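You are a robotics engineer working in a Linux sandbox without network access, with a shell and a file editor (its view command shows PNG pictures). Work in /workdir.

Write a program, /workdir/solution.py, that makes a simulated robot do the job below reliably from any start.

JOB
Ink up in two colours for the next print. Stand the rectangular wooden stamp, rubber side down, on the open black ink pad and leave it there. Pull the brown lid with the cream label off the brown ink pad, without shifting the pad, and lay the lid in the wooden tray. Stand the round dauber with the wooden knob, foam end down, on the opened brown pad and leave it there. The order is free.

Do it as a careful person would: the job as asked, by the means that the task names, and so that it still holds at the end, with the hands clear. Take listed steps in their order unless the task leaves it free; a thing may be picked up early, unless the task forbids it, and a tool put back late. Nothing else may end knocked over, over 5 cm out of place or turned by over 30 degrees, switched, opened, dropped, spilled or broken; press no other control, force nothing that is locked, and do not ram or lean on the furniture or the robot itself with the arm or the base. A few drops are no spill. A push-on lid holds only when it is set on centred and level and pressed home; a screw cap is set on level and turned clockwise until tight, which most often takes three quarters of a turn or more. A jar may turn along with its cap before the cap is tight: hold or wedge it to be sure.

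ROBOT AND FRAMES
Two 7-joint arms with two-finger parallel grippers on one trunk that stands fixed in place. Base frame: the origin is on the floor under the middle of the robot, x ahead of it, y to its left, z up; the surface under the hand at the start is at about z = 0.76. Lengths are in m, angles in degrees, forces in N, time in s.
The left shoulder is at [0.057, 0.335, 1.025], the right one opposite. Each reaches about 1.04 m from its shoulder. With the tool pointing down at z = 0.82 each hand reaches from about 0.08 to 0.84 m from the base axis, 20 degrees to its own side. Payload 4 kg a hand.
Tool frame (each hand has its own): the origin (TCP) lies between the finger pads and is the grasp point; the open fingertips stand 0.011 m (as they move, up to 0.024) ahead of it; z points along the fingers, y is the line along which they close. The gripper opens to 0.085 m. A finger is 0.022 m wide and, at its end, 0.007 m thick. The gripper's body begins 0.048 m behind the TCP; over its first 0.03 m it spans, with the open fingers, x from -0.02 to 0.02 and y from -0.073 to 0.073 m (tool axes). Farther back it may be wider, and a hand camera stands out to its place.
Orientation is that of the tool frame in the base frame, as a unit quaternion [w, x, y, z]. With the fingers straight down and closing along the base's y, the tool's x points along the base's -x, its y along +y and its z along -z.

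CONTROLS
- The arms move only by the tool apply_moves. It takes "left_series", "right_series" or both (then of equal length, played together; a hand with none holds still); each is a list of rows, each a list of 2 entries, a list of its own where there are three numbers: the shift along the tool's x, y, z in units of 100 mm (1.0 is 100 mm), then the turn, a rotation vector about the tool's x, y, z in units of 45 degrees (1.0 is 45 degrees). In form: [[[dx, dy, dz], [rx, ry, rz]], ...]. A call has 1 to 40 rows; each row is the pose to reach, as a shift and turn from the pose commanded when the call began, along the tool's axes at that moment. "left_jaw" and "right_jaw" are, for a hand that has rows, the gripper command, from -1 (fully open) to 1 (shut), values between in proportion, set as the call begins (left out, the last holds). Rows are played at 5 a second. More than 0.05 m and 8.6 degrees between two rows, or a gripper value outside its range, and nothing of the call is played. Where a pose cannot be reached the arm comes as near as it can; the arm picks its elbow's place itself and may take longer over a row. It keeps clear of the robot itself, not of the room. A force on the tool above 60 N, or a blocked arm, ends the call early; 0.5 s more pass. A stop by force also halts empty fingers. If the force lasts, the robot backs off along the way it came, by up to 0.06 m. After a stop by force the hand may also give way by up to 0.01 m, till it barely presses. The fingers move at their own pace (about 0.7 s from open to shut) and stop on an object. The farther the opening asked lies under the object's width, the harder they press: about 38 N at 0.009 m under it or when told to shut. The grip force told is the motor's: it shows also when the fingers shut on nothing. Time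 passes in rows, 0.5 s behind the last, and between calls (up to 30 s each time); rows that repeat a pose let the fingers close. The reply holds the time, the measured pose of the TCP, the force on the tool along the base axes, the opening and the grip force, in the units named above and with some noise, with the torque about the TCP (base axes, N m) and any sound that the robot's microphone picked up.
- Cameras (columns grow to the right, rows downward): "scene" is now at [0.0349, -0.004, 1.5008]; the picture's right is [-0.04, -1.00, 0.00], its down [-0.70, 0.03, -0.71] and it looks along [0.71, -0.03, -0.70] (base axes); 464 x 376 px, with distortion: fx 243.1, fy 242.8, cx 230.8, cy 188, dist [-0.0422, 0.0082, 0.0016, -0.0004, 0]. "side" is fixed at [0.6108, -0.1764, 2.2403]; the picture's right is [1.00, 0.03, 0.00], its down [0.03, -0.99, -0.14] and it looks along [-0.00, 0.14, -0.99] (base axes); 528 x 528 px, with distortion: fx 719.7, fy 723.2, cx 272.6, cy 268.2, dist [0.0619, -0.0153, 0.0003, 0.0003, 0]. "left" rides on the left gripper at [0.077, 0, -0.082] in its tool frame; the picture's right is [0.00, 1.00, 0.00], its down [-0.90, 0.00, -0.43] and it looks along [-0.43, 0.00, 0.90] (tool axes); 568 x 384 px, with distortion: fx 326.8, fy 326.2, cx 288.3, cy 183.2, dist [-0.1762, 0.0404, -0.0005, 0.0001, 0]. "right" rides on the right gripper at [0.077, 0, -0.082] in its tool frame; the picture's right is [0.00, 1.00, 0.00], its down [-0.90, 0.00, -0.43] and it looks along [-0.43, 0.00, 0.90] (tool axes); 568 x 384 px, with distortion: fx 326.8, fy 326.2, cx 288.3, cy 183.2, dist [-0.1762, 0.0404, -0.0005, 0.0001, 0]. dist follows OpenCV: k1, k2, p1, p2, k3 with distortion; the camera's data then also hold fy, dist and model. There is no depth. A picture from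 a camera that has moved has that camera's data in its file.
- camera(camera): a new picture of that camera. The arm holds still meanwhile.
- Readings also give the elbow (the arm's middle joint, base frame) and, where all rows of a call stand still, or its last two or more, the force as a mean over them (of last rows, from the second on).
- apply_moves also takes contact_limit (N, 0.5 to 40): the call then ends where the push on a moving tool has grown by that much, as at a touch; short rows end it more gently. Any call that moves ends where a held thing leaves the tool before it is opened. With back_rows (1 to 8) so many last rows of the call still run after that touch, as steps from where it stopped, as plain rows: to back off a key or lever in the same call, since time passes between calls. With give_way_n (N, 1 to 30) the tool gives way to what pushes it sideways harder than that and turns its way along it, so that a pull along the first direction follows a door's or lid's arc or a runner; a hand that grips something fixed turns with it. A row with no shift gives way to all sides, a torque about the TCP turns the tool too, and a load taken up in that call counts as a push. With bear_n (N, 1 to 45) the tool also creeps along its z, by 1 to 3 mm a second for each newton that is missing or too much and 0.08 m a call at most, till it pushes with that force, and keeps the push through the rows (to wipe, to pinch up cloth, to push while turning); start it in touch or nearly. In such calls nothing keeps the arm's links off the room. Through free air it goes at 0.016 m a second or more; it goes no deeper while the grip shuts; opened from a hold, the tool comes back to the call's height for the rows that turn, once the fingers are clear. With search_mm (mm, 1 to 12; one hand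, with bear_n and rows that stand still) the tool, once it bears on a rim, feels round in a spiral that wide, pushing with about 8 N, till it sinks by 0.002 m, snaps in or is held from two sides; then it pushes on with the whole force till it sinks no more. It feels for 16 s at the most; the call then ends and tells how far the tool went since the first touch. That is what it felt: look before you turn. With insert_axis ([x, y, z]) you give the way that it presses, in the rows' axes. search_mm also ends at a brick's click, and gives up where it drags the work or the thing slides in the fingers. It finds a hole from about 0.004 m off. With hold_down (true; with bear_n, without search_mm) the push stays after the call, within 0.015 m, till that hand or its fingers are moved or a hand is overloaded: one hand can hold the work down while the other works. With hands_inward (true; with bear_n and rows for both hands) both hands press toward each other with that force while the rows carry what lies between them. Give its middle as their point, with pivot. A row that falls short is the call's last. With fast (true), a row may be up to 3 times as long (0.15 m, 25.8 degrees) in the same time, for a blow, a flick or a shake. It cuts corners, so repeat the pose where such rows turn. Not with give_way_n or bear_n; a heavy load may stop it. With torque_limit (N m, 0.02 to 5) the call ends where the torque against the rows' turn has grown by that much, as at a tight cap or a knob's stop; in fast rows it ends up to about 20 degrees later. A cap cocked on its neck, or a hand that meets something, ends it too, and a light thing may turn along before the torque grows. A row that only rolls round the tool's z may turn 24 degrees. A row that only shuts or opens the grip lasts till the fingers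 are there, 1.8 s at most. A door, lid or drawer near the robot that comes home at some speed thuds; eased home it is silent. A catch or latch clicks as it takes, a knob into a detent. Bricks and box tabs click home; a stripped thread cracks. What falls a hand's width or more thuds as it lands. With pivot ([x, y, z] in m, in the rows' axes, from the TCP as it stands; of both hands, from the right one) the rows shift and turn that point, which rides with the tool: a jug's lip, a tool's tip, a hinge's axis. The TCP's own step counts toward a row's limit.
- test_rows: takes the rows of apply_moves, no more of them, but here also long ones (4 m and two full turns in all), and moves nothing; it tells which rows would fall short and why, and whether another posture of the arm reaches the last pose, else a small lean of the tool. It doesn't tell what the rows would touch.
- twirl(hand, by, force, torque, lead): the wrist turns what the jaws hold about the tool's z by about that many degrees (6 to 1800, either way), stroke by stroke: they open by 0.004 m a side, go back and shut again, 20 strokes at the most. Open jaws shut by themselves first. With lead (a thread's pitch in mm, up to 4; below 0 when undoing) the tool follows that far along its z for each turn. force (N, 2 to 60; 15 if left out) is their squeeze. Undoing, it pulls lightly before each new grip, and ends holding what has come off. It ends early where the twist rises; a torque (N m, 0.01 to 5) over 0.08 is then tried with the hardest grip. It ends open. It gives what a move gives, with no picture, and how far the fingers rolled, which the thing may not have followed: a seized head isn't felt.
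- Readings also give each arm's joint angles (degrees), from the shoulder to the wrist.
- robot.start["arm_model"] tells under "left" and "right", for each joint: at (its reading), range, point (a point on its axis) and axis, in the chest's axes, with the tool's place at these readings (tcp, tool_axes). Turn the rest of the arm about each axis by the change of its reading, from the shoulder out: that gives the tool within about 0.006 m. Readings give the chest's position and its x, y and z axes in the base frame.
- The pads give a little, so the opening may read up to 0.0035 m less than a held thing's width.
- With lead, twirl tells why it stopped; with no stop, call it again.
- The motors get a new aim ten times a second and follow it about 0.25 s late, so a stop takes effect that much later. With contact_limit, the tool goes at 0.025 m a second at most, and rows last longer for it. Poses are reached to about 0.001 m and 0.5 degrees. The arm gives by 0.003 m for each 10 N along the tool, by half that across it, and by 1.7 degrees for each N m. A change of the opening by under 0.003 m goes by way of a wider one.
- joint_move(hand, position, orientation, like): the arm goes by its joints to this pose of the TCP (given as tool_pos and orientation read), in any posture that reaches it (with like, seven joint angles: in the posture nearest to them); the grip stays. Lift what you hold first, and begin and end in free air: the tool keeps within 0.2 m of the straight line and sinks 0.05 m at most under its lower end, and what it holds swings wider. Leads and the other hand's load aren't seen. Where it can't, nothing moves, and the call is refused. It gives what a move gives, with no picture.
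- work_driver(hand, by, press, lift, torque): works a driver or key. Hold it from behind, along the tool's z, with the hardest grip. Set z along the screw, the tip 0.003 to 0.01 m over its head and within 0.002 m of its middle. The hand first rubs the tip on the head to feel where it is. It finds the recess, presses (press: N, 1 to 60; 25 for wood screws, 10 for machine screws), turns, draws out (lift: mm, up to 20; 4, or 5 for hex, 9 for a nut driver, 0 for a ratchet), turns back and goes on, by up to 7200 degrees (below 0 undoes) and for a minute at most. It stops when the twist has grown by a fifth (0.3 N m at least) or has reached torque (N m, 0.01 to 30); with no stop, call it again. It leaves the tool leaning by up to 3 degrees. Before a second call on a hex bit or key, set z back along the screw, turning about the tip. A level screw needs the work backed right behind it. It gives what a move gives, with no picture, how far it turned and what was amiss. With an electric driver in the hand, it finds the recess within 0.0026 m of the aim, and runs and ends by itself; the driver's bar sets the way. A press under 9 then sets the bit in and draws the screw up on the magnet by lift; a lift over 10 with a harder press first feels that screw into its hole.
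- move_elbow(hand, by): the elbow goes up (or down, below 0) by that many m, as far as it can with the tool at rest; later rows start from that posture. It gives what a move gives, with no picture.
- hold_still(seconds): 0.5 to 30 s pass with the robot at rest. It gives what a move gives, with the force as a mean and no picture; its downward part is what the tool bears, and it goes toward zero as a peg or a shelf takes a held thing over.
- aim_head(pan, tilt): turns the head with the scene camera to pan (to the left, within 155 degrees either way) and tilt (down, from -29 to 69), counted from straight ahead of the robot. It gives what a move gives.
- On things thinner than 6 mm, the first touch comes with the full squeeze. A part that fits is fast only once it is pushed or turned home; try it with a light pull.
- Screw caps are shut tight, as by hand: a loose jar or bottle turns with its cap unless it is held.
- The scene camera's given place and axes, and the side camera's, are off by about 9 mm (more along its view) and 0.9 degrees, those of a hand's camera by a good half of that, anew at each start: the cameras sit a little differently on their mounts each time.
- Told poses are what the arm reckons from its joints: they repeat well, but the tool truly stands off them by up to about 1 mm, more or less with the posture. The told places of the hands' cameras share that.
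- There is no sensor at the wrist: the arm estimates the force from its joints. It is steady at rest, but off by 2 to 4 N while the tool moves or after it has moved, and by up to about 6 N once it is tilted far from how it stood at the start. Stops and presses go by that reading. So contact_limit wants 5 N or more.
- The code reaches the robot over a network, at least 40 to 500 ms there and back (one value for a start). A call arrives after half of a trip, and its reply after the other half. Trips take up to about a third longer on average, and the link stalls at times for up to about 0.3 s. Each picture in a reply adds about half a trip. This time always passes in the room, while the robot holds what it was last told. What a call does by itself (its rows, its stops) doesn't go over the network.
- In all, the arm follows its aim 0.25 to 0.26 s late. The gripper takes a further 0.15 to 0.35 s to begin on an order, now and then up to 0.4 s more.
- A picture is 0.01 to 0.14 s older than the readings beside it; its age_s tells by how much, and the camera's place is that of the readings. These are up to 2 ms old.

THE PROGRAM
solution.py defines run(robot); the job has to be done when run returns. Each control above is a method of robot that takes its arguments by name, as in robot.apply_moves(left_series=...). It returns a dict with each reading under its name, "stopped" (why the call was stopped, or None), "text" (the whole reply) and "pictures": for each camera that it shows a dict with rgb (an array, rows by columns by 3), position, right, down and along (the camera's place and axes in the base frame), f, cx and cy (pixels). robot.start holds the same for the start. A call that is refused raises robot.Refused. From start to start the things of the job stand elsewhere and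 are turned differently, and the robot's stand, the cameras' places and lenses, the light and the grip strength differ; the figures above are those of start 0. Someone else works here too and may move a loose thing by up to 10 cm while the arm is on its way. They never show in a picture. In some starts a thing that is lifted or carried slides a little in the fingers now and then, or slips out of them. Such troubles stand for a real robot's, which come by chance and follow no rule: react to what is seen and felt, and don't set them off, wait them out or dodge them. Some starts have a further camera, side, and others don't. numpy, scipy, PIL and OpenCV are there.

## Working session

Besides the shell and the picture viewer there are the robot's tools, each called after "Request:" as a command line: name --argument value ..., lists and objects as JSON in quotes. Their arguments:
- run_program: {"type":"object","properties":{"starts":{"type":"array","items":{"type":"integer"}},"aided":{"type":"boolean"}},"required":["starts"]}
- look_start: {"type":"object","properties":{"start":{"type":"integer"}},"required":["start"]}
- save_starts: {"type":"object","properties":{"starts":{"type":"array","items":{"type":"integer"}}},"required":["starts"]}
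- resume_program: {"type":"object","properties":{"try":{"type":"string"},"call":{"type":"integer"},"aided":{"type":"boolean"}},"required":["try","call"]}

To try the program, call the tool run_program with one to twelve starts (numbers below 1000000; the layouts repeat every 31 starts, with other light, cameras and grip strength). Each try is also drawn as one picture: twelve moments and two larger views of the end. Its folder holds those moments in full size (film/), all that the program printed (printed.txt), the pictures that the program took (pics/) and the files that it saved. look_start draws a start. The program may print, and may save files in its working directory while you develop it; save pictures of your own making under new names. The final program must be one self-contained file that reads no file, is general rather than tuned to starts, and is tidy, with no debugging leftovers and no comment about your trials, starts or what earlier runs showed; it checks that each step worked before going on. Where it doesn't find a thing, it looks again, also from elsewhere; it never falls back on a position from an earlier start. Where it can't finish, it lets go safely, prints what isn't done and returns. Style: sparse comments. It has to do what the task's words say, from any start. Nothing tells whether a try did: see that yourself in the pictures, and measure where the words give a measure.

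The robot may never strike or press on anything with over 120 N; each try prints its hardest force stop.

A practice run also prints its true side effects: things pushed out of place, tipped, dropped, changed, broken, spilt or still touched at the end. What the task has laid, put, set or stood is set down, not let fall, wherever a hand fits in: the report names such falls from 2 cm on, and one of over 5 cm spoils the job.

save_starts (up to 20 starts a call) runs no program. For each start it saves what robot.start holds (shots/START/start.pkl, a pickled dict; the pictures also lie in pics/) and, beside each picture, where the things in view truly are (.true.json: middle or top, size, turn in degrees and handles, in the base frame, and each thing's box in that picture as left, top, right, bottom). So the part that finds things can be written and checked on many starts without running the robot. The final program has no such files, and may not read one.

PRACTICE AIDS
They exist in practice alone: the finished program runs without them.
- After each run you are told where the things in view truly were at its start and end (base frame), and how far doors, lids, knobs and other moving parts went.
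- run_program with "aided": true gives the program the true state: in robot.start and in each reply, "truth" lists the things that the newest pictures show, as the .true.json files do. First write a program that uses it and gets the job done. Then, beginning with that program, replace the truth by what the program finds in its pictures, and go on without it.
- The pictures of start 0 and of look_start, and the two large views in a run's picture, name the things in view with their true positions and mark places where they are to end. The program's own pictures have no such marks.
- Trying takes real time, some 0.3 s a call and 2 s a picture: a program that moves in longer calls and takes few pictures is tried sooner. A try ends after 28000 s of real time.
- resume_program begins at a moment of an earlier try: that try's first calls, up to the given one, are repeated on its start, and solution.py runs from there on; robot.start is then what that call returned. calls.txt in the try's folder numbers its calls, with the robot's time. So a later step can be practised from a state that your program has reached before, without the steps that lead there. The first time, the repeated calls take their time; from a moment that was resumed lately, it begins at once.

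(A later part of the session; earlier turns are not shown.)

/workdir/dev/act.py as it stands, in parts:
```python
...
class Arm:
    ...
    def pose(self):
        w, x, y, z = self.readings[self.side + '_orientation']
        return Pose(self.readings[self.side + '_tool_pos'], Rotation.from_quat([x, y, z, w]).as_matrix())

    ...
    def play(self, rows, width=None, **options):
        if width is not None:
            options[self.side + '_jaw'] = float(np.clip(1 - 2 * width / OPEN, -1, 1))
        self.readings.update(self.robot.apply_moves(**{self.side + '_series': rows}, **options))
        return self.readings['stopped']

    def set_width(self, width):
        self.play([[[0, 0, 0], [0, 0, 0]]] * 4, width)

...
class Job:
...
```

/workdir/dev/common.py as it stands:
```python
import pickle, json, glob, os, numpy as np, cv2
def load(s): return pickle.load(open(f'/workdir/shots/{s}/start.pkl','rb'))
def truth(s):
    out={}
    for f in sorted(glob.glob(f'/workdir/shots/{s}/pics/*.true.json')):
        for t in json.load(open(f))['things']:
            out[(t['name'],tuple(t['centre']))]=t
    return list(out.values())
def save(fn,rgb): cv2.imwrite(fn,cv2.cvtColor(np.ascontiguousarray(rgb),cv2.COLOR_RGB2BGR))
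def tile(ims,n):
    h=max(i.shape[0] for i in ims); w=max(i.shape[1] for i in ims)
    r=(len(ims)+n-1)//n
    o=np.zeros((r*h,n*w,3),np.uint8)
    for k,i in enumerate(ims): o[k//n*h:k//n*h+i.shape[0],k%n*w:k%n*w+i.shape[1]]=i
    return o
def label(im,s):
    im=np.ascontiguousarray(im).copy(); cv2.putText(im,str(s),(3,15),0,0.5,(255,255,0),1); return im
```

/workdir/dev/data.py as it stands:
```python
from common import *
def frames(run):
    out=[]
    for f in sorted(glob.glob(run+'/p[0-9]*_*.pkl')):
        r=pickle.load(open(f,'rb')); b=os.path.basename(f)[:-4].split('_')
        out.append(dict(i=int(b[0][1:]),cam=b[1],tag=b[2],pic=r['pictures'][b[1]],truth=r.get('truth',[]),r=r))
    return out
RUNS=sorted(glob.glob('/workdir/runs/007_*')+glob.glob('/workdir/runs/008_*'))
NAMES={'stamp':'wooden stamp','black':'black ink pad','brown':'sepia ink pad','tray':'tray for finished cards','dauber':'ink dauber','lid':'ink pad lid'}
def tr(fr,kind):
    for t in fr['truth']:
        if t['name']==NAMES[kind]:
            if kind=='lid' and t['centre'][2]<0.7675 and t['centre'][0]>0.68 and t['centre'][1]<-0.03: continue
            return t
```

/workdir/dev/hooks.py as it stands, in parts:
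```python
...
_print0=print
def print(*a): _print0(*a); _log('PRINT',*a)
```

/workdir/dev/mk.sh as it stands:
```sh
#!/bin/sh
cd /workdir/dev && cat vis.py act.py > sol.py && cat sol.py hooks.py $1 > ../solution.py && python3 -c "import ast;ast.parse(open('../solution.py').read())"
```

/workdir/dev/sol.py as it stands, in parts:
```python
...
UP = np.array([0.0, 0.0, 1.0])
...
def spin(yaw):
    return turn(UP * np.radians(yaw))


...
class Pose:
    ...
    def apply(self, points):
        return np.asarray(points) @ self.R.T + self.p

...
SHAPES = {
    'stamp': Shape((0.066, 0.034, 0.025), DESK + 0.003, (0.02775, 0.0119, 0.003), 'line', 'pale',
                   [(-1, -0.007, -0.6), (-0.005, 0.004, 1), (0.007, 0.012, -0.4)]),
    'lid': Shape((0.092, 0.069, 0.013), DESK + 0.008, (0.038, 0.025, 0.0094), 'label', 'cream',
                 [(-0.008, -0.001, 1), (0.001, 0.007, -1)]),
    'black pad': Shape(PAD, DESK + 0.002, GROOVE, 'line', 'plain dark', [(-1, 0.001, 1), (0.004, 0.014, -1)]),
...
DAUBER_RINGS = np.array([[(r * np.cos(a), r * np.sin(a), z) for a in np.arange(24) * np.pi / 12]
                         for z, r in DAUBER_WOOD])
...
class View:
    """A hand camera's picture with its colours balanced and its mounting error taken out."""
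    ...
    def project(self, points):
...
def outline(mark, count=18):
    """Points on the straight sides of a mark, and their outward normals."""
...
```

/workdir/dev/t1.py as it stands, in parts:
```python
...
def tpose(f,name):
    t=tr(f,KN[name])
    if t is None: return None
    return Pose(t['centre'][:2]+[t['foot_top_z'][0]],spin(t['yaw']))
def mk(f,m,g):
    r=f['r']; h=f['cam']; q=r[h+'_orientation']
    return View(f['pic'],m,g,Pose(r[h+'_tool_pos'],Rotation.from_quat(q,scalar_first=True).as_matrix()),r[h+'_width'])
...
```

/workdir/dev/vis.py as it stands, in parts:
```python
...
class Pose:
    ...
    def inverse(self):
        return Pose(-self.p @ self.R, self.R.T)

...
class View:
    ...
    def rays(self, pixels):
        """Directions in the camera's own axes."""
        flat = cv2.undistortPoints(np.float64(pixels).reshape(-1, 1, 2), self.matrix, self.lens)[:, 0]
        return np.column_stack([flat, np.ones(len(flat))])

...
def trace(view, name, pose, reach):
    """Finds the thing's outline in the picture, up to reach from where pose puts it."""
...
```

```bash
cd /workdir && grep -E "^(SPOT|LOAD|CAL|PLACED|GRIP|PRINT)" runs/009_start5/log.txt | cut -c1-170; grep -E "lower|pull_lid|let_go" runs/009_start5/log.txt | cut -c1-220
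```

```text
SPOT 2 lid True [0.5883, -0.0027, 0.7673] y0.1 l0.0 [1.0, 1.0, 0.0, 0.0, 0.0, 0.0, 0.0, 0.0, 0.0, 0.0] locate<prepare<run
SPOT 3 lid True [0.5863, -0.0022, 0.7706] y0.1 l0.0 [1.0, 1.0] look_close<locate<prepare
SPOT 4 lid True [0.5868, -0.0007, 0.7715] y0.2 l0.0 [1.0, 1.0] calibrate<prepare<run
SPOT 5 lid True [0.5915, -0.0037, 0.7709] y0.1 l0.0 [1.0, 1.0] calibrate<prepare<run
SPOT 6 lid True [0.5858, 0.0019, 0.7709] y0.1 l0.0 [1.0, 1.0] calibrate<prepare<run
SPOT 7 lid True [0.5866, -0.003, 0.7712] y-0.0 l0.0 [1.0, 1.0] calibrate<prepare<run
CAL left True [-6.6, -1.1, 2.5, 2.1, 11.1, 2.8] [0.5899, 0.0004, 0.768] y-0.0 l0.0
SPOT 8 lid True [0.5898, 0.0031, 0.775] y-0.4 l0.0 [1.0, 1.0] calibrate<prepare<run
SPOT 9 lid True [0.5947, -0.0014, 0.7723] y-0.4 l0.0 [1.0, 1.0] calibrate<prepare<run
SPOT 10 lid True [0.588, 0.0017, 0.7722] y-0.4 l0.0 [1.0, 1.0] calibrate<prepare<run
SPOT 11 lid True [0.5929, 0.002, 0.7712] y-0.4 l0.0 [1.0, 1.0] calibrate<prepare<run
CAL right True [0.9, 0.8, 3.5, -9.9, 8.3, -6.5] [0.5906, -0.0016, 0.768] y0.0 l0.0
SPOT 12 stamp False None [0.0, 0.0, 0.0, 0.0, 0.0, 0.0, 0.0, 0.0, 0.0, 0.0] prepare<run<<module>
SPOT 12 black pad False None [0.14, 0.0, 0.0, 0.0, 0.07] prepare<run<<module>
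SPOT 12 tray True [0.6137, 0.3258, 0.7531] y75.8 l0.0 [1.0, 0.06, 0.0, 0.2, 0.2] prepare<run<<module>
SPOT 12 dauber False None [0.23, 0.22, 0.19, 0.18, 0.1, 0.15, 0.21, 0.24, 0.18, 0.14] prepare<run<<module>
SPOT 13 stamp False None [0.0, 0.0, 0.0, 0.0, 0.0, 0.0, 0.0, 0.0, 0.0, 0.11] prepare<run<<module>
SPOT 13 black pad False None [0.1, 0.0, 0.19, 0.0, 0.18] prepare<run<<module>
SPOT 13 dauber False None [0.2, 0.32, 0.26, 0.25, 0.17, 0.2, 0.15, 0.13, 0.2, 0.24] prepare<run<<module>
SPOT 14 stamp True [0.8149, 0.1828, 0.762] y-90.1 l0.0 [1.0, 1.0, 0.0, 0.0, 0.0, 0.0, 0.0, 0.0, 0.0, 0.0] prepare<run<<module>
SPOT 14 black pad False None [0.68, 0.0, 0.18, 0.0, 0.06] prepare<run<<module>
SPOT 14 dauber False None [0.34, 0.3, 0.14, 0.2, 0.14, 0.22, 0.24, 0.19, 0.15, 0.25] prepare<run<<module>
SPOT 15 black pad True [0.8582, -0.0132, 0.7601] y-73.3 l0.0 [0.93, 0.0, 0.1, 0.11, 0.0] prepare<run<<module>
SPOT 15 dauber True [0.7344, -0.3142, 0.7601] y0.0 l0.0 [0.59, 0.47, 0.25, 0.32, 0.33, 0.27, 0.22, 0.17, -1.0, -1.0] prepare<run<<module>
SPOT 16 black pad True [0.8595, -0.0107, 0.7605] y-73.5 l0.0 [0.99] look_close<locate<place
SPOT 17 stamp True [0.8154, 0.1836, 0.763] y-90.0 l0.0 [1.0, 1.0] look_close<locate<place
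GRIP stamp left [0.0, 0.0, 0.0248] y90.0 l130.0 (0.065, 0.085, 1.1666666666666667)
SPOT 18 stamp True [0.8162, 0.1838, 0.7632] y-90.2 l0.0 [1.0, 1.0] confirm<grasp<place
LOAD 19 stamp True [-0.0189, -0.0006, 0.0168] [0.8164, 0.1836, 0.7629] y-90.2 l0.8 [0.93]
LOAD 20 stamp True [-0.0189, -0.0009, 0.0162] [0.7914, -0.031, 0.7937] y-73.8 l0.2 [0.99]
SPOT 20 black pad True [0.8552, -0.0091, 0.7607] y-73.7 l0.0 [0.65, 0.61, 0.19, 0.07] deliver<place<work
LOAD 21 stamp True [-0.0188, -0.0006, 0.0163] [0.8554, -0.0086, 0.7941] y-73.7 l0.2 [0.94]
LOAD 22 stamp True [-0.0188, -0.0007, 0.0167] [0.788, -0.0286, 0.7942] y-73.8 l0.0 [0.96]
SPOT 22 black pad True [0.8554, -0.0096, 0.7607] y-73.8 l0.0 [0.74, 0.61, 0.17, 0.26, 0.14] deliver<place<work
LOAD 23 stamp True [-0.0192, -0.0012, 0.0169] [0.8551, -0.0095, 0.7941] y-73.8 l0.2 [0.96]
SPOT 24 stamp True [0.855, -0.006, 0.7734] y-73.8 l0.0 [0.85, 0.83] look_close<locate<is_placed
SPOT 24 black pad False [0.8554, -0.0096, 0.7607] y-73.8 l0.0 [0.0, 0.0, 0.0, 0.0, 0.0] is_placed<work<run
PLACED stamp True [-0.0036, 0.0006, 0.0127] y-0.0 l0.0
SPOT 25 tray True [0.6131, 0.3254, 0.756] y75.7 l0.0 [1.0] look_close<locate<place
SPOT 26 lid True [0.5898, 0.0006, 0.7682] y-0.0 l0.0 [1.0, 1.0] look_close<locate<place
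GRIPS right [-0.037, 0.0, 0.0194] y0.0 l120.0 (0.068, 0.079, np.float64(0.1458974736722705)) [0.004, 0.0, 0.0195] y0.0 l180.0 (0.068, 0.079, 0.5474086896445589)
SPOT 27 lid True [0.5916, -0.0011, 0.7683] y-0.2 l0.0 [1.0, 1.0] confirm<pull_lid<place
SPOT 28 lid True [0.5926, -0.0004, 0.7672] y-0.1 l0.0 [0.86, 0.86] confirm<pull_lid<place
SPOT 29 lid True [0.5909, 0.0004, 0.7681] y0.2 l0.0 [1.0, 1.0] confirm<grasp<pull_lid
LOAD 30 lid True [-0.0047, -0.0008, 0.0213] [0.5907, 0.0007, 0.767] y0.3 l0.5 [1.0]
LOAD 31 lid True [-0.0049, -0.0007, 0.0213] [0.6026, 0.3277, 0.7949] y-14.1 l0.4 [0.92]
SPOT 31 tray True [0.6135, 0.3261, 0.7567] y76.2 l0.0 [0.64, 0.64, 0.42, 0.0, 0.0, 0.0] deliver<place<work
LOAD 32 lid True [-0.0052, -0.0006, 0.0216] [0.6131, 0.3267, 0.795] y-14.1 l0.1 [0.92]
SPOT 33 lid True [0.6132, 0.3255, 0.7649] y-14.2 l0.0 [1.0, 1.0] look_close<locate<is_placed
SPOT 33 tray True [0.6135, 0.3261, 0.7562] y75.8 l0.0 [0.93] is_placed<work<run
PLACED lid True [-0.0007, 0.0001, 0.0087] y-90.0 l0.0
SPOT 34 brown pad True [0.5908, -0.0004, 0.7604] y-0.1 l0.0 [1.0] look_close<locate<place
SPOT 35 dauber True [0.7341, -0.3121, 0.7603] y0.0 l0.0 [0.62] look_close<locate<place
GRIP dauber right [0.0, 0.0, 0.052] y0.0 l180.0 (0.025, 0.055, 0.0)
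SPOT 36 dauber True [0.734, -0.3116, 0.7606] y0.0 l0.0 [0.69] confirm<grasp<place
LOAD 37 dauber True [0.0023, 0.0002, 0.0508] [0.7364, -0.3111, 0.7625] y-0.0 l0.7 [0.69]
LOAD 38 dauber True [0.0005, 0.001, 0.0553] [0.5273, -0.0372, 0.7905] y29.9 l1.6 [0.63]
SPOT 38 brown pad True [0.5906, -0.0022, 0.758] y0.0 l0.0 [0.61, 0.06, 0.0] deliver<place<work
LOAD 39 dauber True [0.0003, 0.0011, 0.0518] [0.5902, -0.0018, 0.7977] y30.2 l1.2 [0.6]
SPOT 40 dauber True [0.5901, -0.0043, 0.7787] y29.8 l0.0 [0.51, 0.49, 0.33] look_close<locate<is_placed
SPOT 40 brown pad True [0.5912, -0.0032, 0.7615] y-0.1 l0.0 [1.0] is_placed<work<run
PLACED dauber True [-0.0011, -0.0011, 0.0171] y29.9 l0.0
SPOT 41 stamp True [0.8549, -0.0059, 0.7751] y-73.8 l0.0 [0.85, 0.83] look_close<locate<is_placed
SPOT 41 black pad False [0.8554, -0.0096, 0.7607] y-73.8 l0.0 [0.0, 0.0, 0.11, 0.0, 0.0, 0.31] is_placed<work<run
PLACED stamp True [-0.0036, 0.0006, 0.0144] y-0.1 l0.0
SPOT 42 lid True [0.6133, 0.3251, 0.765] y-14.2 l0.0 [1.0, 1.0] look_close<locate<is_placed
SPOT 42 tray True [0.6136, 0.3257, 0.7563] y75.8 l0.0 [0.93] is_placed<work<run
PLACED lid True [-0.0007, 0.0001, 0.0087] y-90.0 l0.0
SPOT 43 dauber True [0.5894, -0.0027, 0.7787] y29.8 l0.0 [0.5, 0.5, 0.21] look_close<locate<is_placed
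SPOT 43 brown pad True [0.5903, -0.0009, 0.7616] y-0.1 l0.0 [1.0] is_placed<work<run
PLACED dauber True [-0.0009, -0.0019, 0.0172] y29.9 l0.0
PRINT All three steps are done.
  lower<reach_round<grasp l t108 [0.8161, 0.1837, 0.7878] y0 t50 F[1.1, 0.6, -0.5] w0.0851 g0.0 q[36, 63, 36, 88, 31, -15, -65]  
  lower<set_down<deliver l t122 [0.8543, -0.0094, 0.807] y17 t51 F[1.5, 0.6, -0.3] w0.0661 g44.6 q[45, 77, 33, 38, 18, 40, -72]  
  lower<set_down<deliver l t124 [0.8562, -0.0108, 0.8042] y16 t51 F[0.9, 1.1, 5.5] w0.0661 g44.7 q[44, 78, 32, 37, 17, 40, -72]  
  lower<set_down<deliver l t135 [0.8553, -0.0108, 0.8088] y16 t50 F[1.6, 1.2, -0.2] w0.0661 g44.1 q[44, 77, 32, 38, 17, 40, -71]  
  lower<set_down<deliver l t137 [0.856, -0.0113, 0.8046] y16 t50 F[1.9, 1.7, 0.6] w0.0661 g43.7 q[44, 78, 32, 38, 17, 40, -72] stopped in row 7 (left hand): the force on the tool changed by as much as was asked; the comm
  set_width<let_go<set_down l t139 [0.856, -0.0113, 0.8045] y16 t50 F[1.7, 1.5, -0.5] w0.0851 g0.0 q[44, 78, 32, 38, 17, 40, -72]  
  let_go<set_down<deliver l t140 [0.8564, -0.0107, 0.8545] y16 t50 F[1.0, 1.1, -0.6] w0.0851 g0.0 q[44, 74, 31, 38, 17, 42, -68]  
  travel<park<pull_lid l t166 [0.4823, 0.4206, 1.0198] y-0 t20 F[1.4, 1.9, 0.8] w0.0851 g0.0 q[-25, 7, -10, 108, -6, 46, 19]  
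  pull_lid<place<work r t167 [0.4819, -0.4207, 1.0207] y0 t20 F[2.0, 0.2, 1.1] w0.0851 g0.0 q[-45, 8, -32, 108, -1, 46, 15]  
  pull_lid<place<work r t174 [0.5433, 0.0006, 0.8396] y0 t60 F[2.5, 0.7, 0.4] w0.0792 g0.0 q[56, 50, -2, 117, -65, -55, 16]  
SPOT 27 lid True [0.5916, -0.0011, 0.7683] y-0.2 l0.0 [1.0, 1.0] confirm<pull_lid<place
  reach_round<pull_lid<place r t176 [0.554, -0.001, 0.8148] y-1 t60 F[3.8, 2.2, 2.0] w0.0792 g0.1 q[54, 53, -2, 116, -62, -55, 12]  
  lower<reach_round<pull_lid r t178 [0.5551, -0.0015, 0.7794] y0 t60 F[4.0, 4.6, 0.3] w0.0792 g0.1 q[54, 58, -1, 114, -60, -57, 8]  
SPOT 28 lid True [0.5926, -0.0004, 0.7672] y-0.1 l0.0 [0.86, 0.86] confirm<pull_lid<place
  set_width<pull_lid<place r t180 [0.5551, -0.0014, 0.7795] y0 t60 F[4.4, 5.4, 1.7] w0.0688 g13.2 q[54, 58, -1, 114, -60, -57, 8]  
  travel<pull_lid<place l t185 [0.5983, -0.0002, 0.8479] y0 t0 F[0.8, 0.4, 0.5] w0.0792 g0.1 q[25, 55, -15, 58, 12, 69, -38]  
SPOT 29 lid True [0.5909, 0.0004, 0.7681] y0.2 l0.0 [1.0, 1.0] confirm<grasp<pull_lid
  reach_round<grasp<pull_lid l t186 [0.5948, -0.0002, 0.8222] y0 t0 F[0.7, 0.3, 0.5] w0.0792 g0.0 q[26, 56, -14, 60, 13, 65, -39]  
  lower<reach_round<grasp l t188 [0.5952, 0.0007, 0.788] y0 t0 F[0.3, 0.6, 0.5] w0.0792 g0.0 q[26, 58, -13, 62, 13, 61, -40]  
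  set_width<grasp<pull_lid l t190 [0.5954, 0.0, 0.7883] y0 t0 F[-0.2, 0.8, 2.7] w0.0691 g44.9 q[26, 58, -14, 62, 13, 61, -40]  
  pull_lid<place<work l t192 [0.5951, 0.0008, 0.7912] y0 t0 F[1.5, -0.2, -5.7] w0.0691 g44.2 q[26, 58, -13, 62, 13, 61, -40]  
  pull_lid<place<work l t193 [0.596, 0.0005, 0.7956] y0 t0 F[2.5, 1.5, -10.9] w0.0691 g44.9 q[26, 58, -13, 62, 13, 62, -40]  ['heard: pop']
  set_width<pull_lid<place r t197 [0.5556, -0.0021, 0.7902] y0 t61 F[2.1, 1.4, 2.0] w0.0796 g0.1 q[55, 57, -1, 114, -60, -57, 9]  
  pull_lid<place<work l t198 [0.5959, -0.0001, 0.818] y0 t0 F[0.6, 0.4, 0.2] w0.0691 g44.7 q[26, 56, -14, 60, 12, 65, -39]  
  pull_lid<place<work r t201 [0.5174, -0.0013, 0.9306] y-0 t60 F[0.7, 1.5, 2.0] w0.0796 g0.1 q[59, 35, -2, 119, -77, -51, 30]  
  lower<set_down<deliver l t213 [0.6179, 0.325, 0.7876] y-13 t0 F[0.9, 1.4, 0.6] w0.0691 g44.5 q[-9, 51, -18, 81, 18, 51, 0]  
  lower<set_down<deliver l t214 [0.6184, 0.3244, 0.7854] y-13 t0 F[0.2, 1.3, 1.8] w0.0691 g44.5 q[-9, 51, -18, 81, 18, 51, 0] stopped in row 5 (left hand): the force on the tool changed by as much as was asked; the comma
  set_width<let_go<set_down l t216 [0.6184, 0.3244, 0.7854] y-14 t0 F[0.7, 1.1, 0.8] w0.0821 g0.0 q[-9, 51, -18, 81, 18, 51, 0]  
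  let_go<set_down<deliver l t218 [0.6178, 0.3243, 0.835] y-14 t0 F[-0.2, 0.7, -0.2] w0.0821 g0.1 q[-10, 47, -19, 79, 16, 57, 1]  
  lower<reach_round<grasp r t248 [0.7339, -0.3108, 0.8129] y-0 t0 F[0.5, 1.6, -0.3] w0.0553 g0.0 q[0, 63, -5, 45, 5, 72, -4]  
  lower<set_down<deliver r t264 [0.5897, -0.0031, 0.8316] y29 t1 F[1.6, 0.6, 1.6] w0.0248 g44.2 q[26, 54, -11, 63, 9, 63, -8]  
  lower<set_down<deliver r t265 [0.59, -0.0029, 0.8303] y29 t1 F[2.5, 0.9, 1.4] w0.0248 g44.9 q[26, 54, -11, 63, 9, 63, -8] stopped in row 5 (right hand): the force on the tool changed by as much as was asked; the comman
  set_width<let_go<set_down r t268 [0.59, -0.0029, 0.8304] y29 t1 F[1.7, 1.2, 2.0] w0.0504 g0.2 q[26, 54, -11, 63, 9, 63, -8]  
  let_go<set_down<deliver r t269 [0.5898, -0.0036, 0.8809] y29 t1 F[1.8, 2.5, 1.3] w0.0504 g0.0 q[26, 50, -12, 60, 9, 69, -7]  
```

View /workdir/runs/009_start5/film.png

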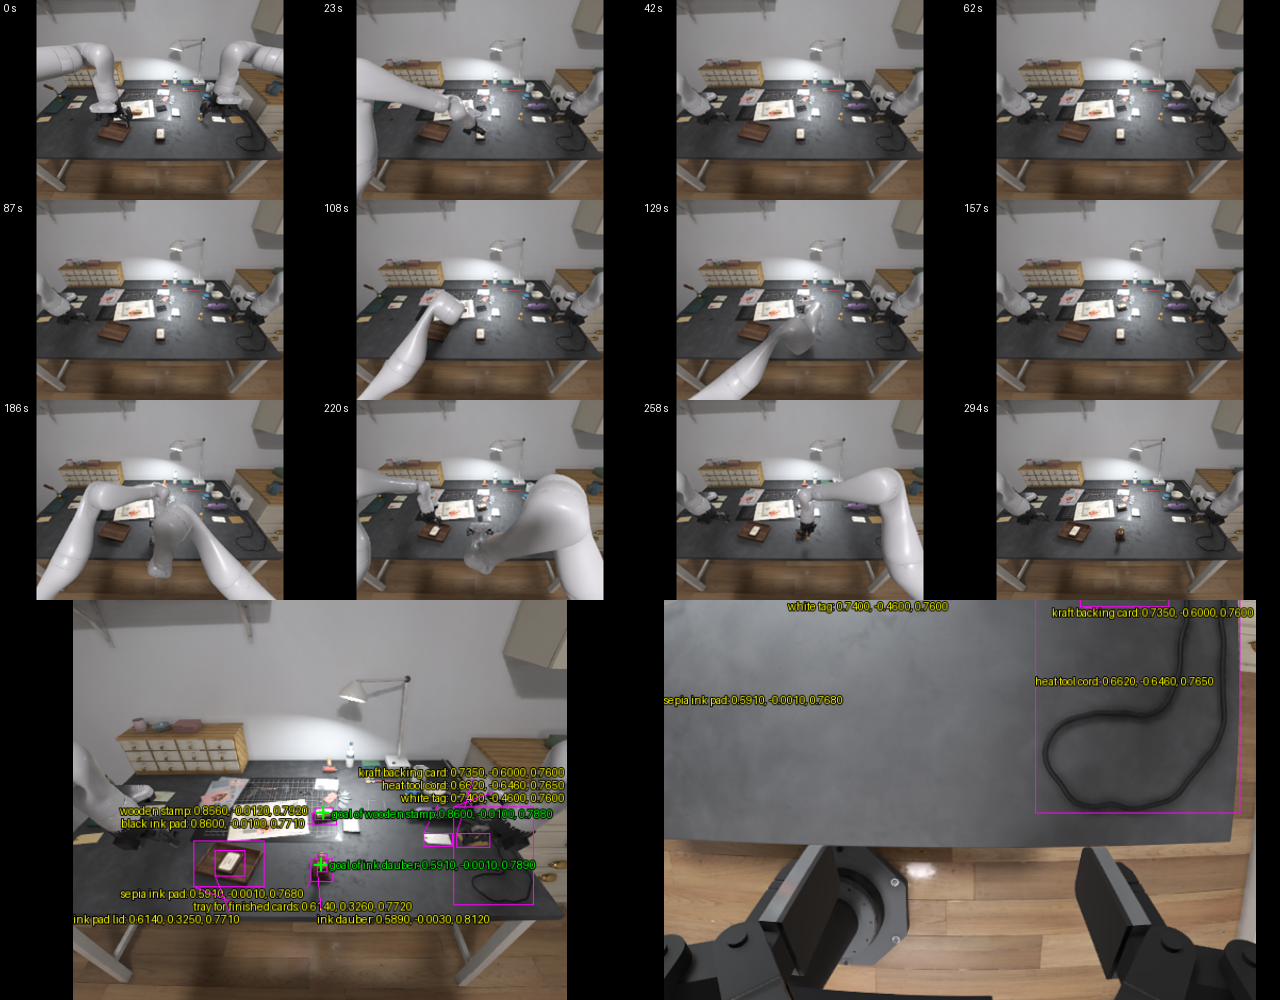

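```bash
cd /workdir/dev && cat > rp.py <<'EOF'
import sys,re,glob,pickle
sys.path.insert(0,'/workdir/dev')
from common import save,tile,label
from sol import *
def rdir(d): return sorted(glob.glob('/workdir/runs/*'+d))[-1]
def view(d,n):
    r=pickle.load(open(f'{rdir(d)}/v{n:03d}.pkl','rb')); return View(r['pic'],r['mount'],r['gains'],Pose(r['p'],r['R']),r['width'])
def spots(d,n):
    out=[]
    for l in open(rdir(d)+'/log.txt'):
        m=re.match(rf'(SPOT|LOAD) {n} (.*?) (True|False) (?:\[[^\]]*\] )?(\[[^\]]*\]) y(\S+) l(\S+)',l)
        if m: out.append((m[2],Pose(eval(m[4]),spin(float(m[5]))),m[3]))
    return out
def draw(v,items,k=1,crop=None):
    im=cv2.resize(v.picture['rgb'],None,fx=k,fy=k,interpolation=cv2.INTER_CUBIC)
    for name,p,ok in items:
        sh=SHAPES[name]; P=DAUBER_RINGS[[1,5]].reshape(-1,3) if name=='dauber' else outline(sh.mark)[0]+UP*sh.size[2]
        for q in (v.project(p.apply(P))+0.5)*k-0.5: cv2.circle(im,(int(round(q[0])),int(round(q[1]))),0 if k<2 else 1,(0,255,0) if ok=='True' else (255,0,0),-1)
    return im
if __name__=='__main__':
    cols=int(sys.argv[1]); k=float(sys.argv[2]); ims=[]
    for a in sys.argv[3:]:
        d,ix=a.split(':')
        for n in map(int,ix.split(',')): ims.append(label(draw(view(d,n),spots(d,n),k),f'{d} {n}'))
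    save('/workdir/dev/sheet.png',tile(ims,cols))
EOF
python3 rp.py 2 1.5 009_start5:20,24,38,40; grep -A12 "lidgrip" ../runs/008_start5/log.txt | cut -c1-150; sed -n 95,112p ../runs/009_start5/calls.txt | cut -c1-200
```

```text
   pic 26 lidgrip
l 115.7 [0.5944, -0.0, 0.8123] F [-0.3, 3.8, -11.0] w 0.0691 44.4 q [23, 57, -20, 61, 19, 64, -43]  ['heard: pop']
True
   pic 27 lidup
MOVED lid [0.589, -0.001, 0.798] 0.0 1
   pic 28 lidup
r 119.5 [0.5557, -0.0021, 0.7894] F [2.8, 1.9, 0.4] w 0.0779 0.1 q [54, 57, -2, 114, -60, -56, 9]  
r 121.6 [0.5128, 0.0019, 0.9204] F [2.6, 2.3, 0.4] w 0.0779 0.0 q [59, 36, -2, 119, -76, -52, 28]  
r 127.3 [0.5, -0.3998, 0.9998] F [0.9, 2.2, -0.3] w 0.0779 0.1 q [-17, 9, -6, 109, -5, 42, 15]  
l 131.4 [0.619, 0.3254, 0.8256] F [-0.1, 0.6, 1.2] w 0.0691 43.8 q [-13, 49, -25, 79, 22, 57, -3]  
   pic 29 lidover
MOVED lid [0.614, 0.326, 0.811] -14.0 1
l 132.6 [0.6182, 0.3239, 0.7976] F [1.1, 0.1, 0.5] w 0.0691 44.0 q [-12, 51, -24, 80, 23, 54, -4]  
95 188.2 s apply_moves
96 190.2 s apply_moves
97 190.4 s camera
98 192.0 s apply_moves
99 193.4 s apply_moves
100 196.9 s apply_moves
101 198.4 s apply_moves
102 200.6 s apply_moves
103 201.7 s apply_moves
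104 205.6 s apply_moves
105 205.7 s camera
106 207.2 s apply_moves
107 208.3 s apply_moves
108 208.5 s camera
109 209.6 s apply_moves
110 210.7 s apply_moves
111 212.8 s apply_moves
112 214.5 s apply_moves
```

View /workdir/dev/sheet.png

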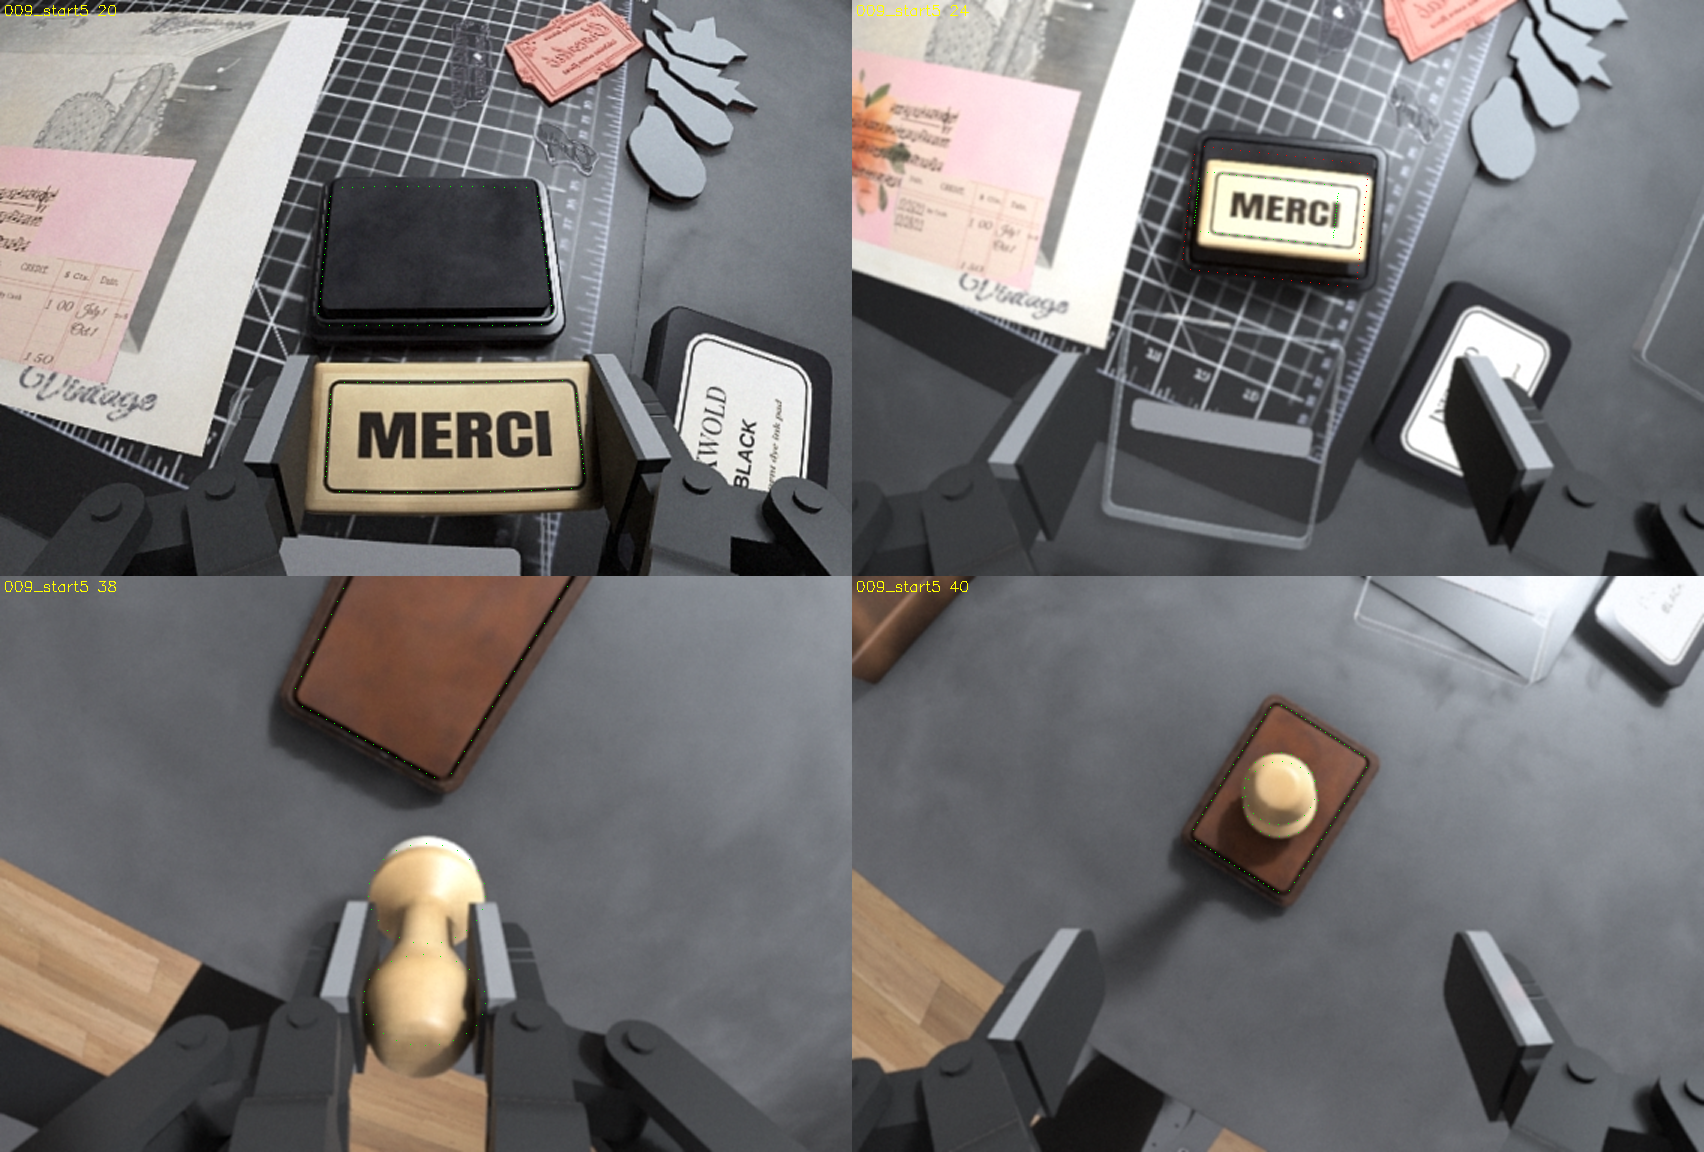

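```bash
cd /workdir/dev && cat > t5.py <<'EOF'
from t1 import *
import vis
C=pickle.load(open('cal2.pkl','rb'))
for run in RUNS[:5]:
    F=frames(run); print(run[-7:],[(F[i]['r']['right_tool_pos'][2],F[i]['r']['right_width'],F[i]['r']['right_grasp_force'],tr(F[i],'brown') and tr(F[i],'brown')['centre'][2]) for i in (25,26,27,28)])
for name,idx in (('black pad',(13,14,15,5)),('brown pad',(31,32,37,30)),('tray',(0,22,30,5,6))):
    D=[]
    for run in RUNS:
        F=frames(run)
        for i in idx:
            if i>=len(F) or (name=='brown pad' and run.endswith('12')): continue
            f=F[i]; tp=tpose(f,name)
            if tp is None: continue
            v=mk(f,*C[run,f['cam']]); t=trace(v,name,tp,0.005)
            eye=tp.inverse()@v.eye; rays=t.rays@eye.R.T
            N=np.array([(-1,0),(0,-1),(1,0),(0,1)]); ab=np.array(SHAPES[name].mark[:2])
            for s in range(4):
                r=rays[t.sides==s]
                if len(r)<14: continue
                slope=(r[:,:2]@N[s])/-r[:,2]; h=SHAPES[name].size[2]
                off=eye.p[:2]@N[s]+slope*(eye.p[2]-h)-abs(ab@N[s])
                if np.std(off)<0.0008: D.append((s%2,np.median(slope),np.median(off)*1000))
    D=np.array(D); print(name,len(D))
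    for ax in (0,1):
        d=D[D[:,0]==ax]
        print('  ',[(lo,len(x),round(float(np.median(x[:,2])),1)) for lo in np.arange(-1,1,0.15).round(2).tolist() for x in [d[(d[:,1]>=lo)&(d[:,1]<lo+0.15)]] if len(x)])
EOF
python3 t5.py
```

```text
_start2 [(0.7797, 0.0692, 5.0, 0.768), (0.7797, 0.0692, 5.1, 0.768), (0.7793, 0.0688, 5.2, 0.778), (0.7793, 0.0688, 5.2, 0.778)]
_start3 [(0.779, 0.0689, 9.6, 0.768), (0.779, 0.0689, 9.6, 0.768), (0.7849, 0.0689, 9.0, 0.768), (0.7849, 0.0689, 9.0, 0.768)]
_start7 [(0.7788, 0.0688, 9.5, 0.769), (0.7788, 0.0688, 9.7, 0.769), (0.7788, 0.0688, 8.5, 0.769), (0.7788, 0.0688, 8.5, 0.769)]
_start9 [(0.7788, 0.0688, 7.1, 0.768), (0.7788, 0.0688, 7.6, 0.768), (0.779, 0.0688, 6.7, 0.77), (0.779, 0.0688, 6.7, 0.77)]
start10 [(0.7785, 0.0688, 9.4, 0.769), (0.7785, 0.0688, 10.0, 0.769), (0.7833, 0.0688, 8.7, 0.768), (0.7833, 0.0688, 8.7, 0.768)]
black pad 72
   [(-1.0, 6, 3.7), (-0.85, 11, 3.7), (0.05, 12, 0.1), (0.2, 12, -0.3)]
   [(-0.1, 8, -0.4), (0.05, 10, 0.9), (0.2, 13, 0.2)]
brown pad 83
   [(-0.4, 1, 1.1), (-0.25, 12, 2.5), (-0.1, 3, 0.7), (0.05, 15, -0.0), (0.2, 11, 0.4), (0.35, 2, 0.6)]
   [(-0.85, 2, 3.8), (-0.7, 2, 2.6), (-0.55, 1, 2.9), (-0.4, 1, 2.8), (-0.25, 3, 0.0), (-0.1, 7, -0.3), (0.05, 17, 0.2), (0.2, 3, -0.4), (0.35, 1, -2.0), (0.5, 1, -2.3), (0.65, 1, -2.6)]
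tray 120
   [(-0.7, 1, 18.0), (-0.55, 2, 12.3), (-0.4, 1, 5.2), (-0.25, 2, 3.3), (-0.1, 4, 1.0), (0.05, 8, 0.0), (0.2, 27, -1.0), (0.35, 18, -1.4), (0.5, 2, -1.8)]
   [(-0.4, 2, 6.2), (-0.25, 5, 3.2), (-0.1, 4, 1.9), (0.05, 20, 0.1), (0.2, 21, -0.8), (0.35, 3, -3.0)]
```

```bash
cd /workdir && python3 - <<'EOF'
import sys; sys.path.insert(0,'dev')
from data import *
F=frames(RUNS[0])
for k in ('lid','brown','tray'): print(tr(F[25],k))
EOF
cat > dev/x1.py <<'EOF'

def run(robot):
    job=Job(robot); L,R=job.arms
    def st(tag):
        T=robot.camera(camera='right')['truth']; g={t['name']:t for t in T if t['centre'][0]<0.7}
        r=L.readings; f=lambda n:(g[n]['centre'],g[n]['tilt'],g[n]['foot_top_z']) if n in g else None
        _print0(tag,'L',r['left_tool_pos'][2],r['left_ft_force'][2],'R',r['right_tool_pos'][2],r['right_ft_force'][2],r['right_width'],r['right_grasp_force'],'pad',f('sepia ink pad'),'lid',f('ink pad lid'),'POP' if 'pop' in r['text'] else '',r['stopped'] or '')
    st('0')
    for k in range(9):
        L.play([[[0,0,-0.02],[0,0,0]]]*2); st(k+1)
    R.set_width(0.079); st('open'); _print0(R.readings['text'][:600])
EOF
dev/mk.sh x1.py
```

```text
{'name': 'ink pad lid', 'centre': [0.59, -0.05, 0.775], 'size': [0.092, 0.069, 0.013], 'yaw': 0.0, 'tilt': 0, 'foot_top_z': [0.768, 0.781]}
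{'name': 'sepia ink pad', 'centre': [0.59, -0.05, 0.768], 'size': [0.092, 0.069, 0.017], 'yaw': 0.0, 'tilt': 0, 'foot_top_z': [0.76, 0.777]}
{'name': 'tray for finished cards', 'centre': [0.517, 0.241, 0.772], 'size': [0.2, 0.14, 0.025], 'yaw': -128.0, 'tilt': 0, 'foot_top_z': [0.76, 0.785]}
```

Request:
resume_program --try "009_start5" --call 96 --aided true

```text
start 5: the program ran to its end; ended at 206 s after 21 calls; force stops 0; side effects: sepia pad/cap is still touched; picture: runs/010_start5/film.png
truly, at the start (base frame, m): wooden stamp middle [0.815, 0.183, 0.776], turned -90.0 degrees; black ink pad middle [0.859, -0.009, 0.771], turned -74.0 degrees; sepia ink pad middle [0.59, 0.0, 0.768], turned 0.0 degrees; tray for finished cards middle [0.614, 0.326, 0.772], turned 76.0 degrees; ink dauber middle [0.733, -0.311, 0.795], turned -8.0 degrees; ink pad lid middle [0.59, 0.0, 0.775], turned 0.0 degrees; white tag middle [0.74, -0.46, 0.76], turned -96.0 degrees
truly, at the end (base frame, m): wooden stamp middle [0.856, -0.012, 0.792], turned -74.0 degrees; black ink pad middle [0.86, -0.01, 0.771], turned -74.0 degrees; sepia ink pad middle [0.592, 0.0, 0.768], turned 0.0 degrees; tray for finished cards middle [0.614, 0.326, 0.772], turned 76.0 degrees; ink dauber middle [0.733, -0.311, 0.795], turned -8.0 degrees; ink pad lid middle [0.591, 0.0, 0.792], turned 0.0 degrees; square acrylic block middle [0.752, -0.022, 0.77], turned -77.0 degrees; long lettering stamp middle [0.752, -0.022, 0.764], turned 103.0 degrees; ink pad lid middle [0.814, -0.128, 0.766], turned -4.0 degrees; pink ledger card middle [0.816, 0.182, 0.763], turned -82.0 degrees; small monogram stamp middle [0.928, -0.049, 0.764], turned -106.0 degrees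; scrap paper sheet middle [0.856, 0.222, 0.763], its own corners [[0.722, 0.369, 0.763], [0.765, 0.046, 0.763], [0.989, 0.076, 0.763], [0.946, 0.399, 0.763]], 100% lying open; grey pear stamp middle [0.94, -0.095, 0.765], turned -90.0 degrees; postcard lettering stamp middle [0.971, 0.003, 0.764], turned -165.0 degrees; grey key stamp middle [0.976, -0.106, 0.764], turned -90.0 degrees; pink label stamp middle [0.997, -0.046, 0.765], turned 147.0 degrees
truly, parts that move: heat tool switch slides from 0 (shut) to 12 (open) mm: 0 at the start, 0 to 0 on the way, 0 at the end
0 L 0.7883 2.7 R 0.7792 0.2 0.0688 12.9 pad ([0.59, -0.001, 0.768], 0, [0.76, 0.777]) lid ([0.59, -0.001, 0.775], 0, [0.768, 0.781])  
1 L 0.7887 -0.2 R 0.7798 1.5 0.0688 12.8 pad ([0.59, 0.0, 0.769], 0, [0.76, 0.777]) lid ([0.59, 0.0, 0.775], 0, [0.769, 0.782])  
2 L 0.7904 -4.7 R 0.7812 4.8 0.0688 13.4 pad ([0.59, 0.0, 0.77], 0, [0.762, 0.779]) lid ([0.59, 0.0, 0.777], 0, [0.77, 0.783])  
3 L 0.791 -5.6 R 0.7823 8.1 0.0688 12.9 pad ([0.591, 0.0, 0.772], 0, [0.763, 0.78]) lid ([0.591, 0.0, 0.778], 0, [0.771, 0.784])  
4 L 0.7928 -7.8 R 0.7836 7.9 0.0688 13.3 pad ([0.591, 0.0, 0.773], 1, [0.764, 0.782]) lid ([0.591, 0.0, 0.779], 0, [0.772, 0.786])  
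5 L 0.7943 -9.5 R 0.7846 10.7 0.0688 13.0 pad ([0.591, 0.0, 0.774], 1, [0.765, 0.783]) lid ([0.591, 0.0, 0.781], 0, [0.774, 0.787])  
6 L 0.7954 -11.0 R 0.7858 10.7 0.0688 13.7 pad ([0.591, 0.0, 0.775], 1, [0.766, 0.785]) lid ([0.591, 0.0, 0.782], 1, [0.775, 0.789])  
7 L 0.7976 -11.9 R 0.7868 13.2 0.0688 13.7 pad ([0.591, 0.0, 0.775], 1, [0.765, 0.784]) lid ([0.591, 0.0, 0.784], 1, [0.777, 0.791])  
8 L 0.7995 -12.2 R 0.787 13.7 0.0688 13.7 pad ([0.591, 0.0, 0.773], 5, [0.76, 0.786]) lid ([0.591, 0.0, 0.786], 1, [0.779, 0.793])  
9 L 0.8013 -12.1 R 0.7872 14.9 0.0688 13.5 pad ([0.592, 0.0, 0.773], 5, [0.76, 0.786]) lid ([0.591, 0.0, 0.788], 1, [0.781, 0.794])  
open L 0.8056 0.2 R 0.7908 0.5 0.0796 0.1 pad ([0.592, 0.0, 0.768], 0, [0.76, 0.777]) lid ([0.591, 0.0, 0.792], 0, [0.785, 0.798])  
clock: 205.7
left_tool_pos: [0.5955, 0.0008, 0.8056]
left_orientation: [0.002, 1.0, 0.004, 0.001]
left_ft_force: [-0.2, 0.7, 0.2]
left_mean force: [-0.05, 0.3, -0.33]
left_moment: [-0.15, -0.04, 0.05]
left_width: 0.0691
left_grasp_force: 44.3
left_joint angles: [25.5, 57.0, -13.6, 61.1, 12.7, 63.1, -39.3]
left_elbow: [0.3799, 0.183, 1.2549]
right_tool_pos: [0.5564, -0.0012, 0.7908]
right_orientation: [0.001, 0.86, -0.001, 0.51]
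right_ft_force: [2.3, 2.4, 0.5]
right_mean force: [1.53, 3.04, 0.45]
right_moment: [-0.22, 0.13, -0.2]
right_width: 0.0796
right_grasp_force: 0.1
right_joint angles: [5
```

```bash
cd /workdir && cat > dev/x1.py <<'EOF'

def run(robot):
    job=Job(robot); L,R=job.arms
    def st(tag):
        c=robot.camera(camera='right'); T=c['truth']; g={t['name']:t for t in T if t['centre'][0]<0.7}
        r=L.readings; f=lambda n:(g[n]['centre'],g[n]['tilt']) if n in g else None
        _print0(tag,r['clock'],'L',r['left_tool_pos'][2],r['left_ft_force'][2],'R',r['right_tool_pos'],r['right_ft_force'],r['right_width'],r['right_grasp_force'],'pad',f('sepia ink pad'),'lid',f('ink pad lid'),'POP' if 'pop' in r['text'] else '','cPOP' if 'pop' in c['text'] else '',r['stopped'] or '')
    R.play([[[0,0,0],[0,0,0]]]*6,bear_n=15,hold_down=True,insert_axis=(-R.pose.R[2]).tolist()); _print0([l for l in R.readings['text'].split('\n') if not l.startswith(('left','right','chest'))])
    st('0')
    for k in range(6):
        L.play([[[0,0,-0.03],[0,0,0]]]*2); st(k+1)
    R.set_width(0.079); st('open')
EOF
dev/mk.sh x1.py
```

```text
(no output)
```

Request:
resume_program --try "009_start5" --call 96 --aided true

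```text
start 5: the program ran to its end; ended at 203 s after 16 calls; force stops 0; side effects: sepia pad/cap is still touched; picture: runs/011_start5/film.png
truly, at the start (base frame, m): wooden stamp middle [0.815, 0.183, 0.776], turned -90.0 degrees; black ink pad middle [0.859, -0.009, 0.771], turned -74.0 degrees; sepia ink pad middle [0.59, 0.0, 0.768], turned 0.0 degrees; tray for finished cards middle [0.614, 0.326, 0.772], turned 76.0 degrees; ink dauber middle [0.733, -0.311, 0.795], turned -8.0 degrees; ink pad lid middle [0.59, 0.0, 0.775], turned 0.0 degrees; white tag middle [0.74, -0.46, 0.76], turned -96.0 degrees
truly, at the end (base frame, m): wooden stamp middle [0.856, -0.012, 0.792], turned -74.0 degrees; black ink pad middle [0.86, -0.01, 0.771], turned -74.0 degrees; sepia ink pad middle [0.592, 0.0, 0.768], turned 0.0 degrees; tray for finished cards middle [0.614, 0.326, 0.772], turned 76.0 degrees; ink dauber middle [0.733, -0.311, 0.795], turned -8.0 degrees; ink pad lid middle [0.59, 0.0, 0.792], turned 0.0 degrees; square acrylic block middle [0.752, -0.022, 0.77], turned -77.0 degrees; long lettering stamp middle [0.752, -0.022, 0.764], turned 103.0 degrees; ink pad lid middle [0.814, -0.128, 0.766], turned -4.0 degrees; pink ledger card middle [0.816, 0.182, 0.763], turned -82.0 degrees; small monogram stamp middle [0.928, -0.049, 0.764], turned -106.0 degrees; scrap paper sheet middle [0.856, 0.222, 0.763], its own corners [[0.722, 0.369, 0.763], [0.765, 0.046, 0.763], [0.989, 0.076, 0.763], [0.946, 0.399, 0.763]], 100% lying open; grey pear stamp middle [0.94, -0.095, 0.765], turned -90.0 degrees; postcard lettering stamp middle [0.971, 0.003, 0.764], turned -165.0 degrees; grey key stamp middle [0.976, -0.106, 0.764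], turned -90.0 degrees; pink label stamp middle [0.997, -0.046, 0.765], turned 147.0 degrees
['clock: 192.1', 'head pan, tilt: [0.6, 38.7]']
0 192.1 L 0.7883 2.2 R [0.5561, -0.0005, 0.7776] [-0.9, 0.7, 14.0] 0.0688 13.2 pad ([0.591, 0.0, 0.768], 0) lid ([0.591, 0.0, 0.775], 0)   
1 193.4 L 0.7884 -2.1 R [0.556, -0.0, 0.7775] [-2.8, -1.0, 14.3] 0.0688 13.7 pad ([0.591, 0.0, 0.768], 0) lid ([0.591, 0.0, 0.775], 0)   
2 194.7 L 0.7884 -6.0 R [0.5561, -0.0001, 0.7774] [-2.1, -0.2, 16.3] 0.0688 14.1 pad ([0.591, 0.001, 0.768], 0) lid ([0.591, 0.001, 0.775], 0)   
3 196.0 L 0.7887 -9.9 R [0.5555, 0.0008, 0.7773] [-3.6, 1.1, 16.2] 0.0688 13.6 pad ([0.59, 0.002, 0.769], 0) lid ([0.59, 0.001, 0.775], 0)   
4 197.3 L 0.7916 -9.6 R [0.5557, 0.0009, 0.7773] [-2.0, 2.5, 14.2] 0.0688 13.6 pad ([0.59, 0.002, 0.768], 0) lid ([0.589, 0.002, 0.778], 0) POP  
5 198.6 L 0.7933 -11.3 R [0.5558, 0.001, 0.7773] [-1.4, 2.0, 16.1] 0.0691 14.1 pad ([0.59, 0.002, 0.768], 0) lid ([0.589, 0.002, 0.78], 1)   
6 199.9 L 0.7996 -13.4 R [0.5577, 0.0002, 0.7791] [0.8, 2.1, 13.5] 0.0688 14.0 pad ([0.592, 0.001, 0.769], 1) lid ([0.59, 0.001, 0.786], 1)   
open 202.2 L 0.8058 -0.2 R [0.5597, -0.0035, 0.7758] [4.1, -1.2, 11.9] 0.0792 0.9 pad ([0.592, 0.0, 0.768], 0) lid ([0.59, 0.0, 0.792], 0)
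```

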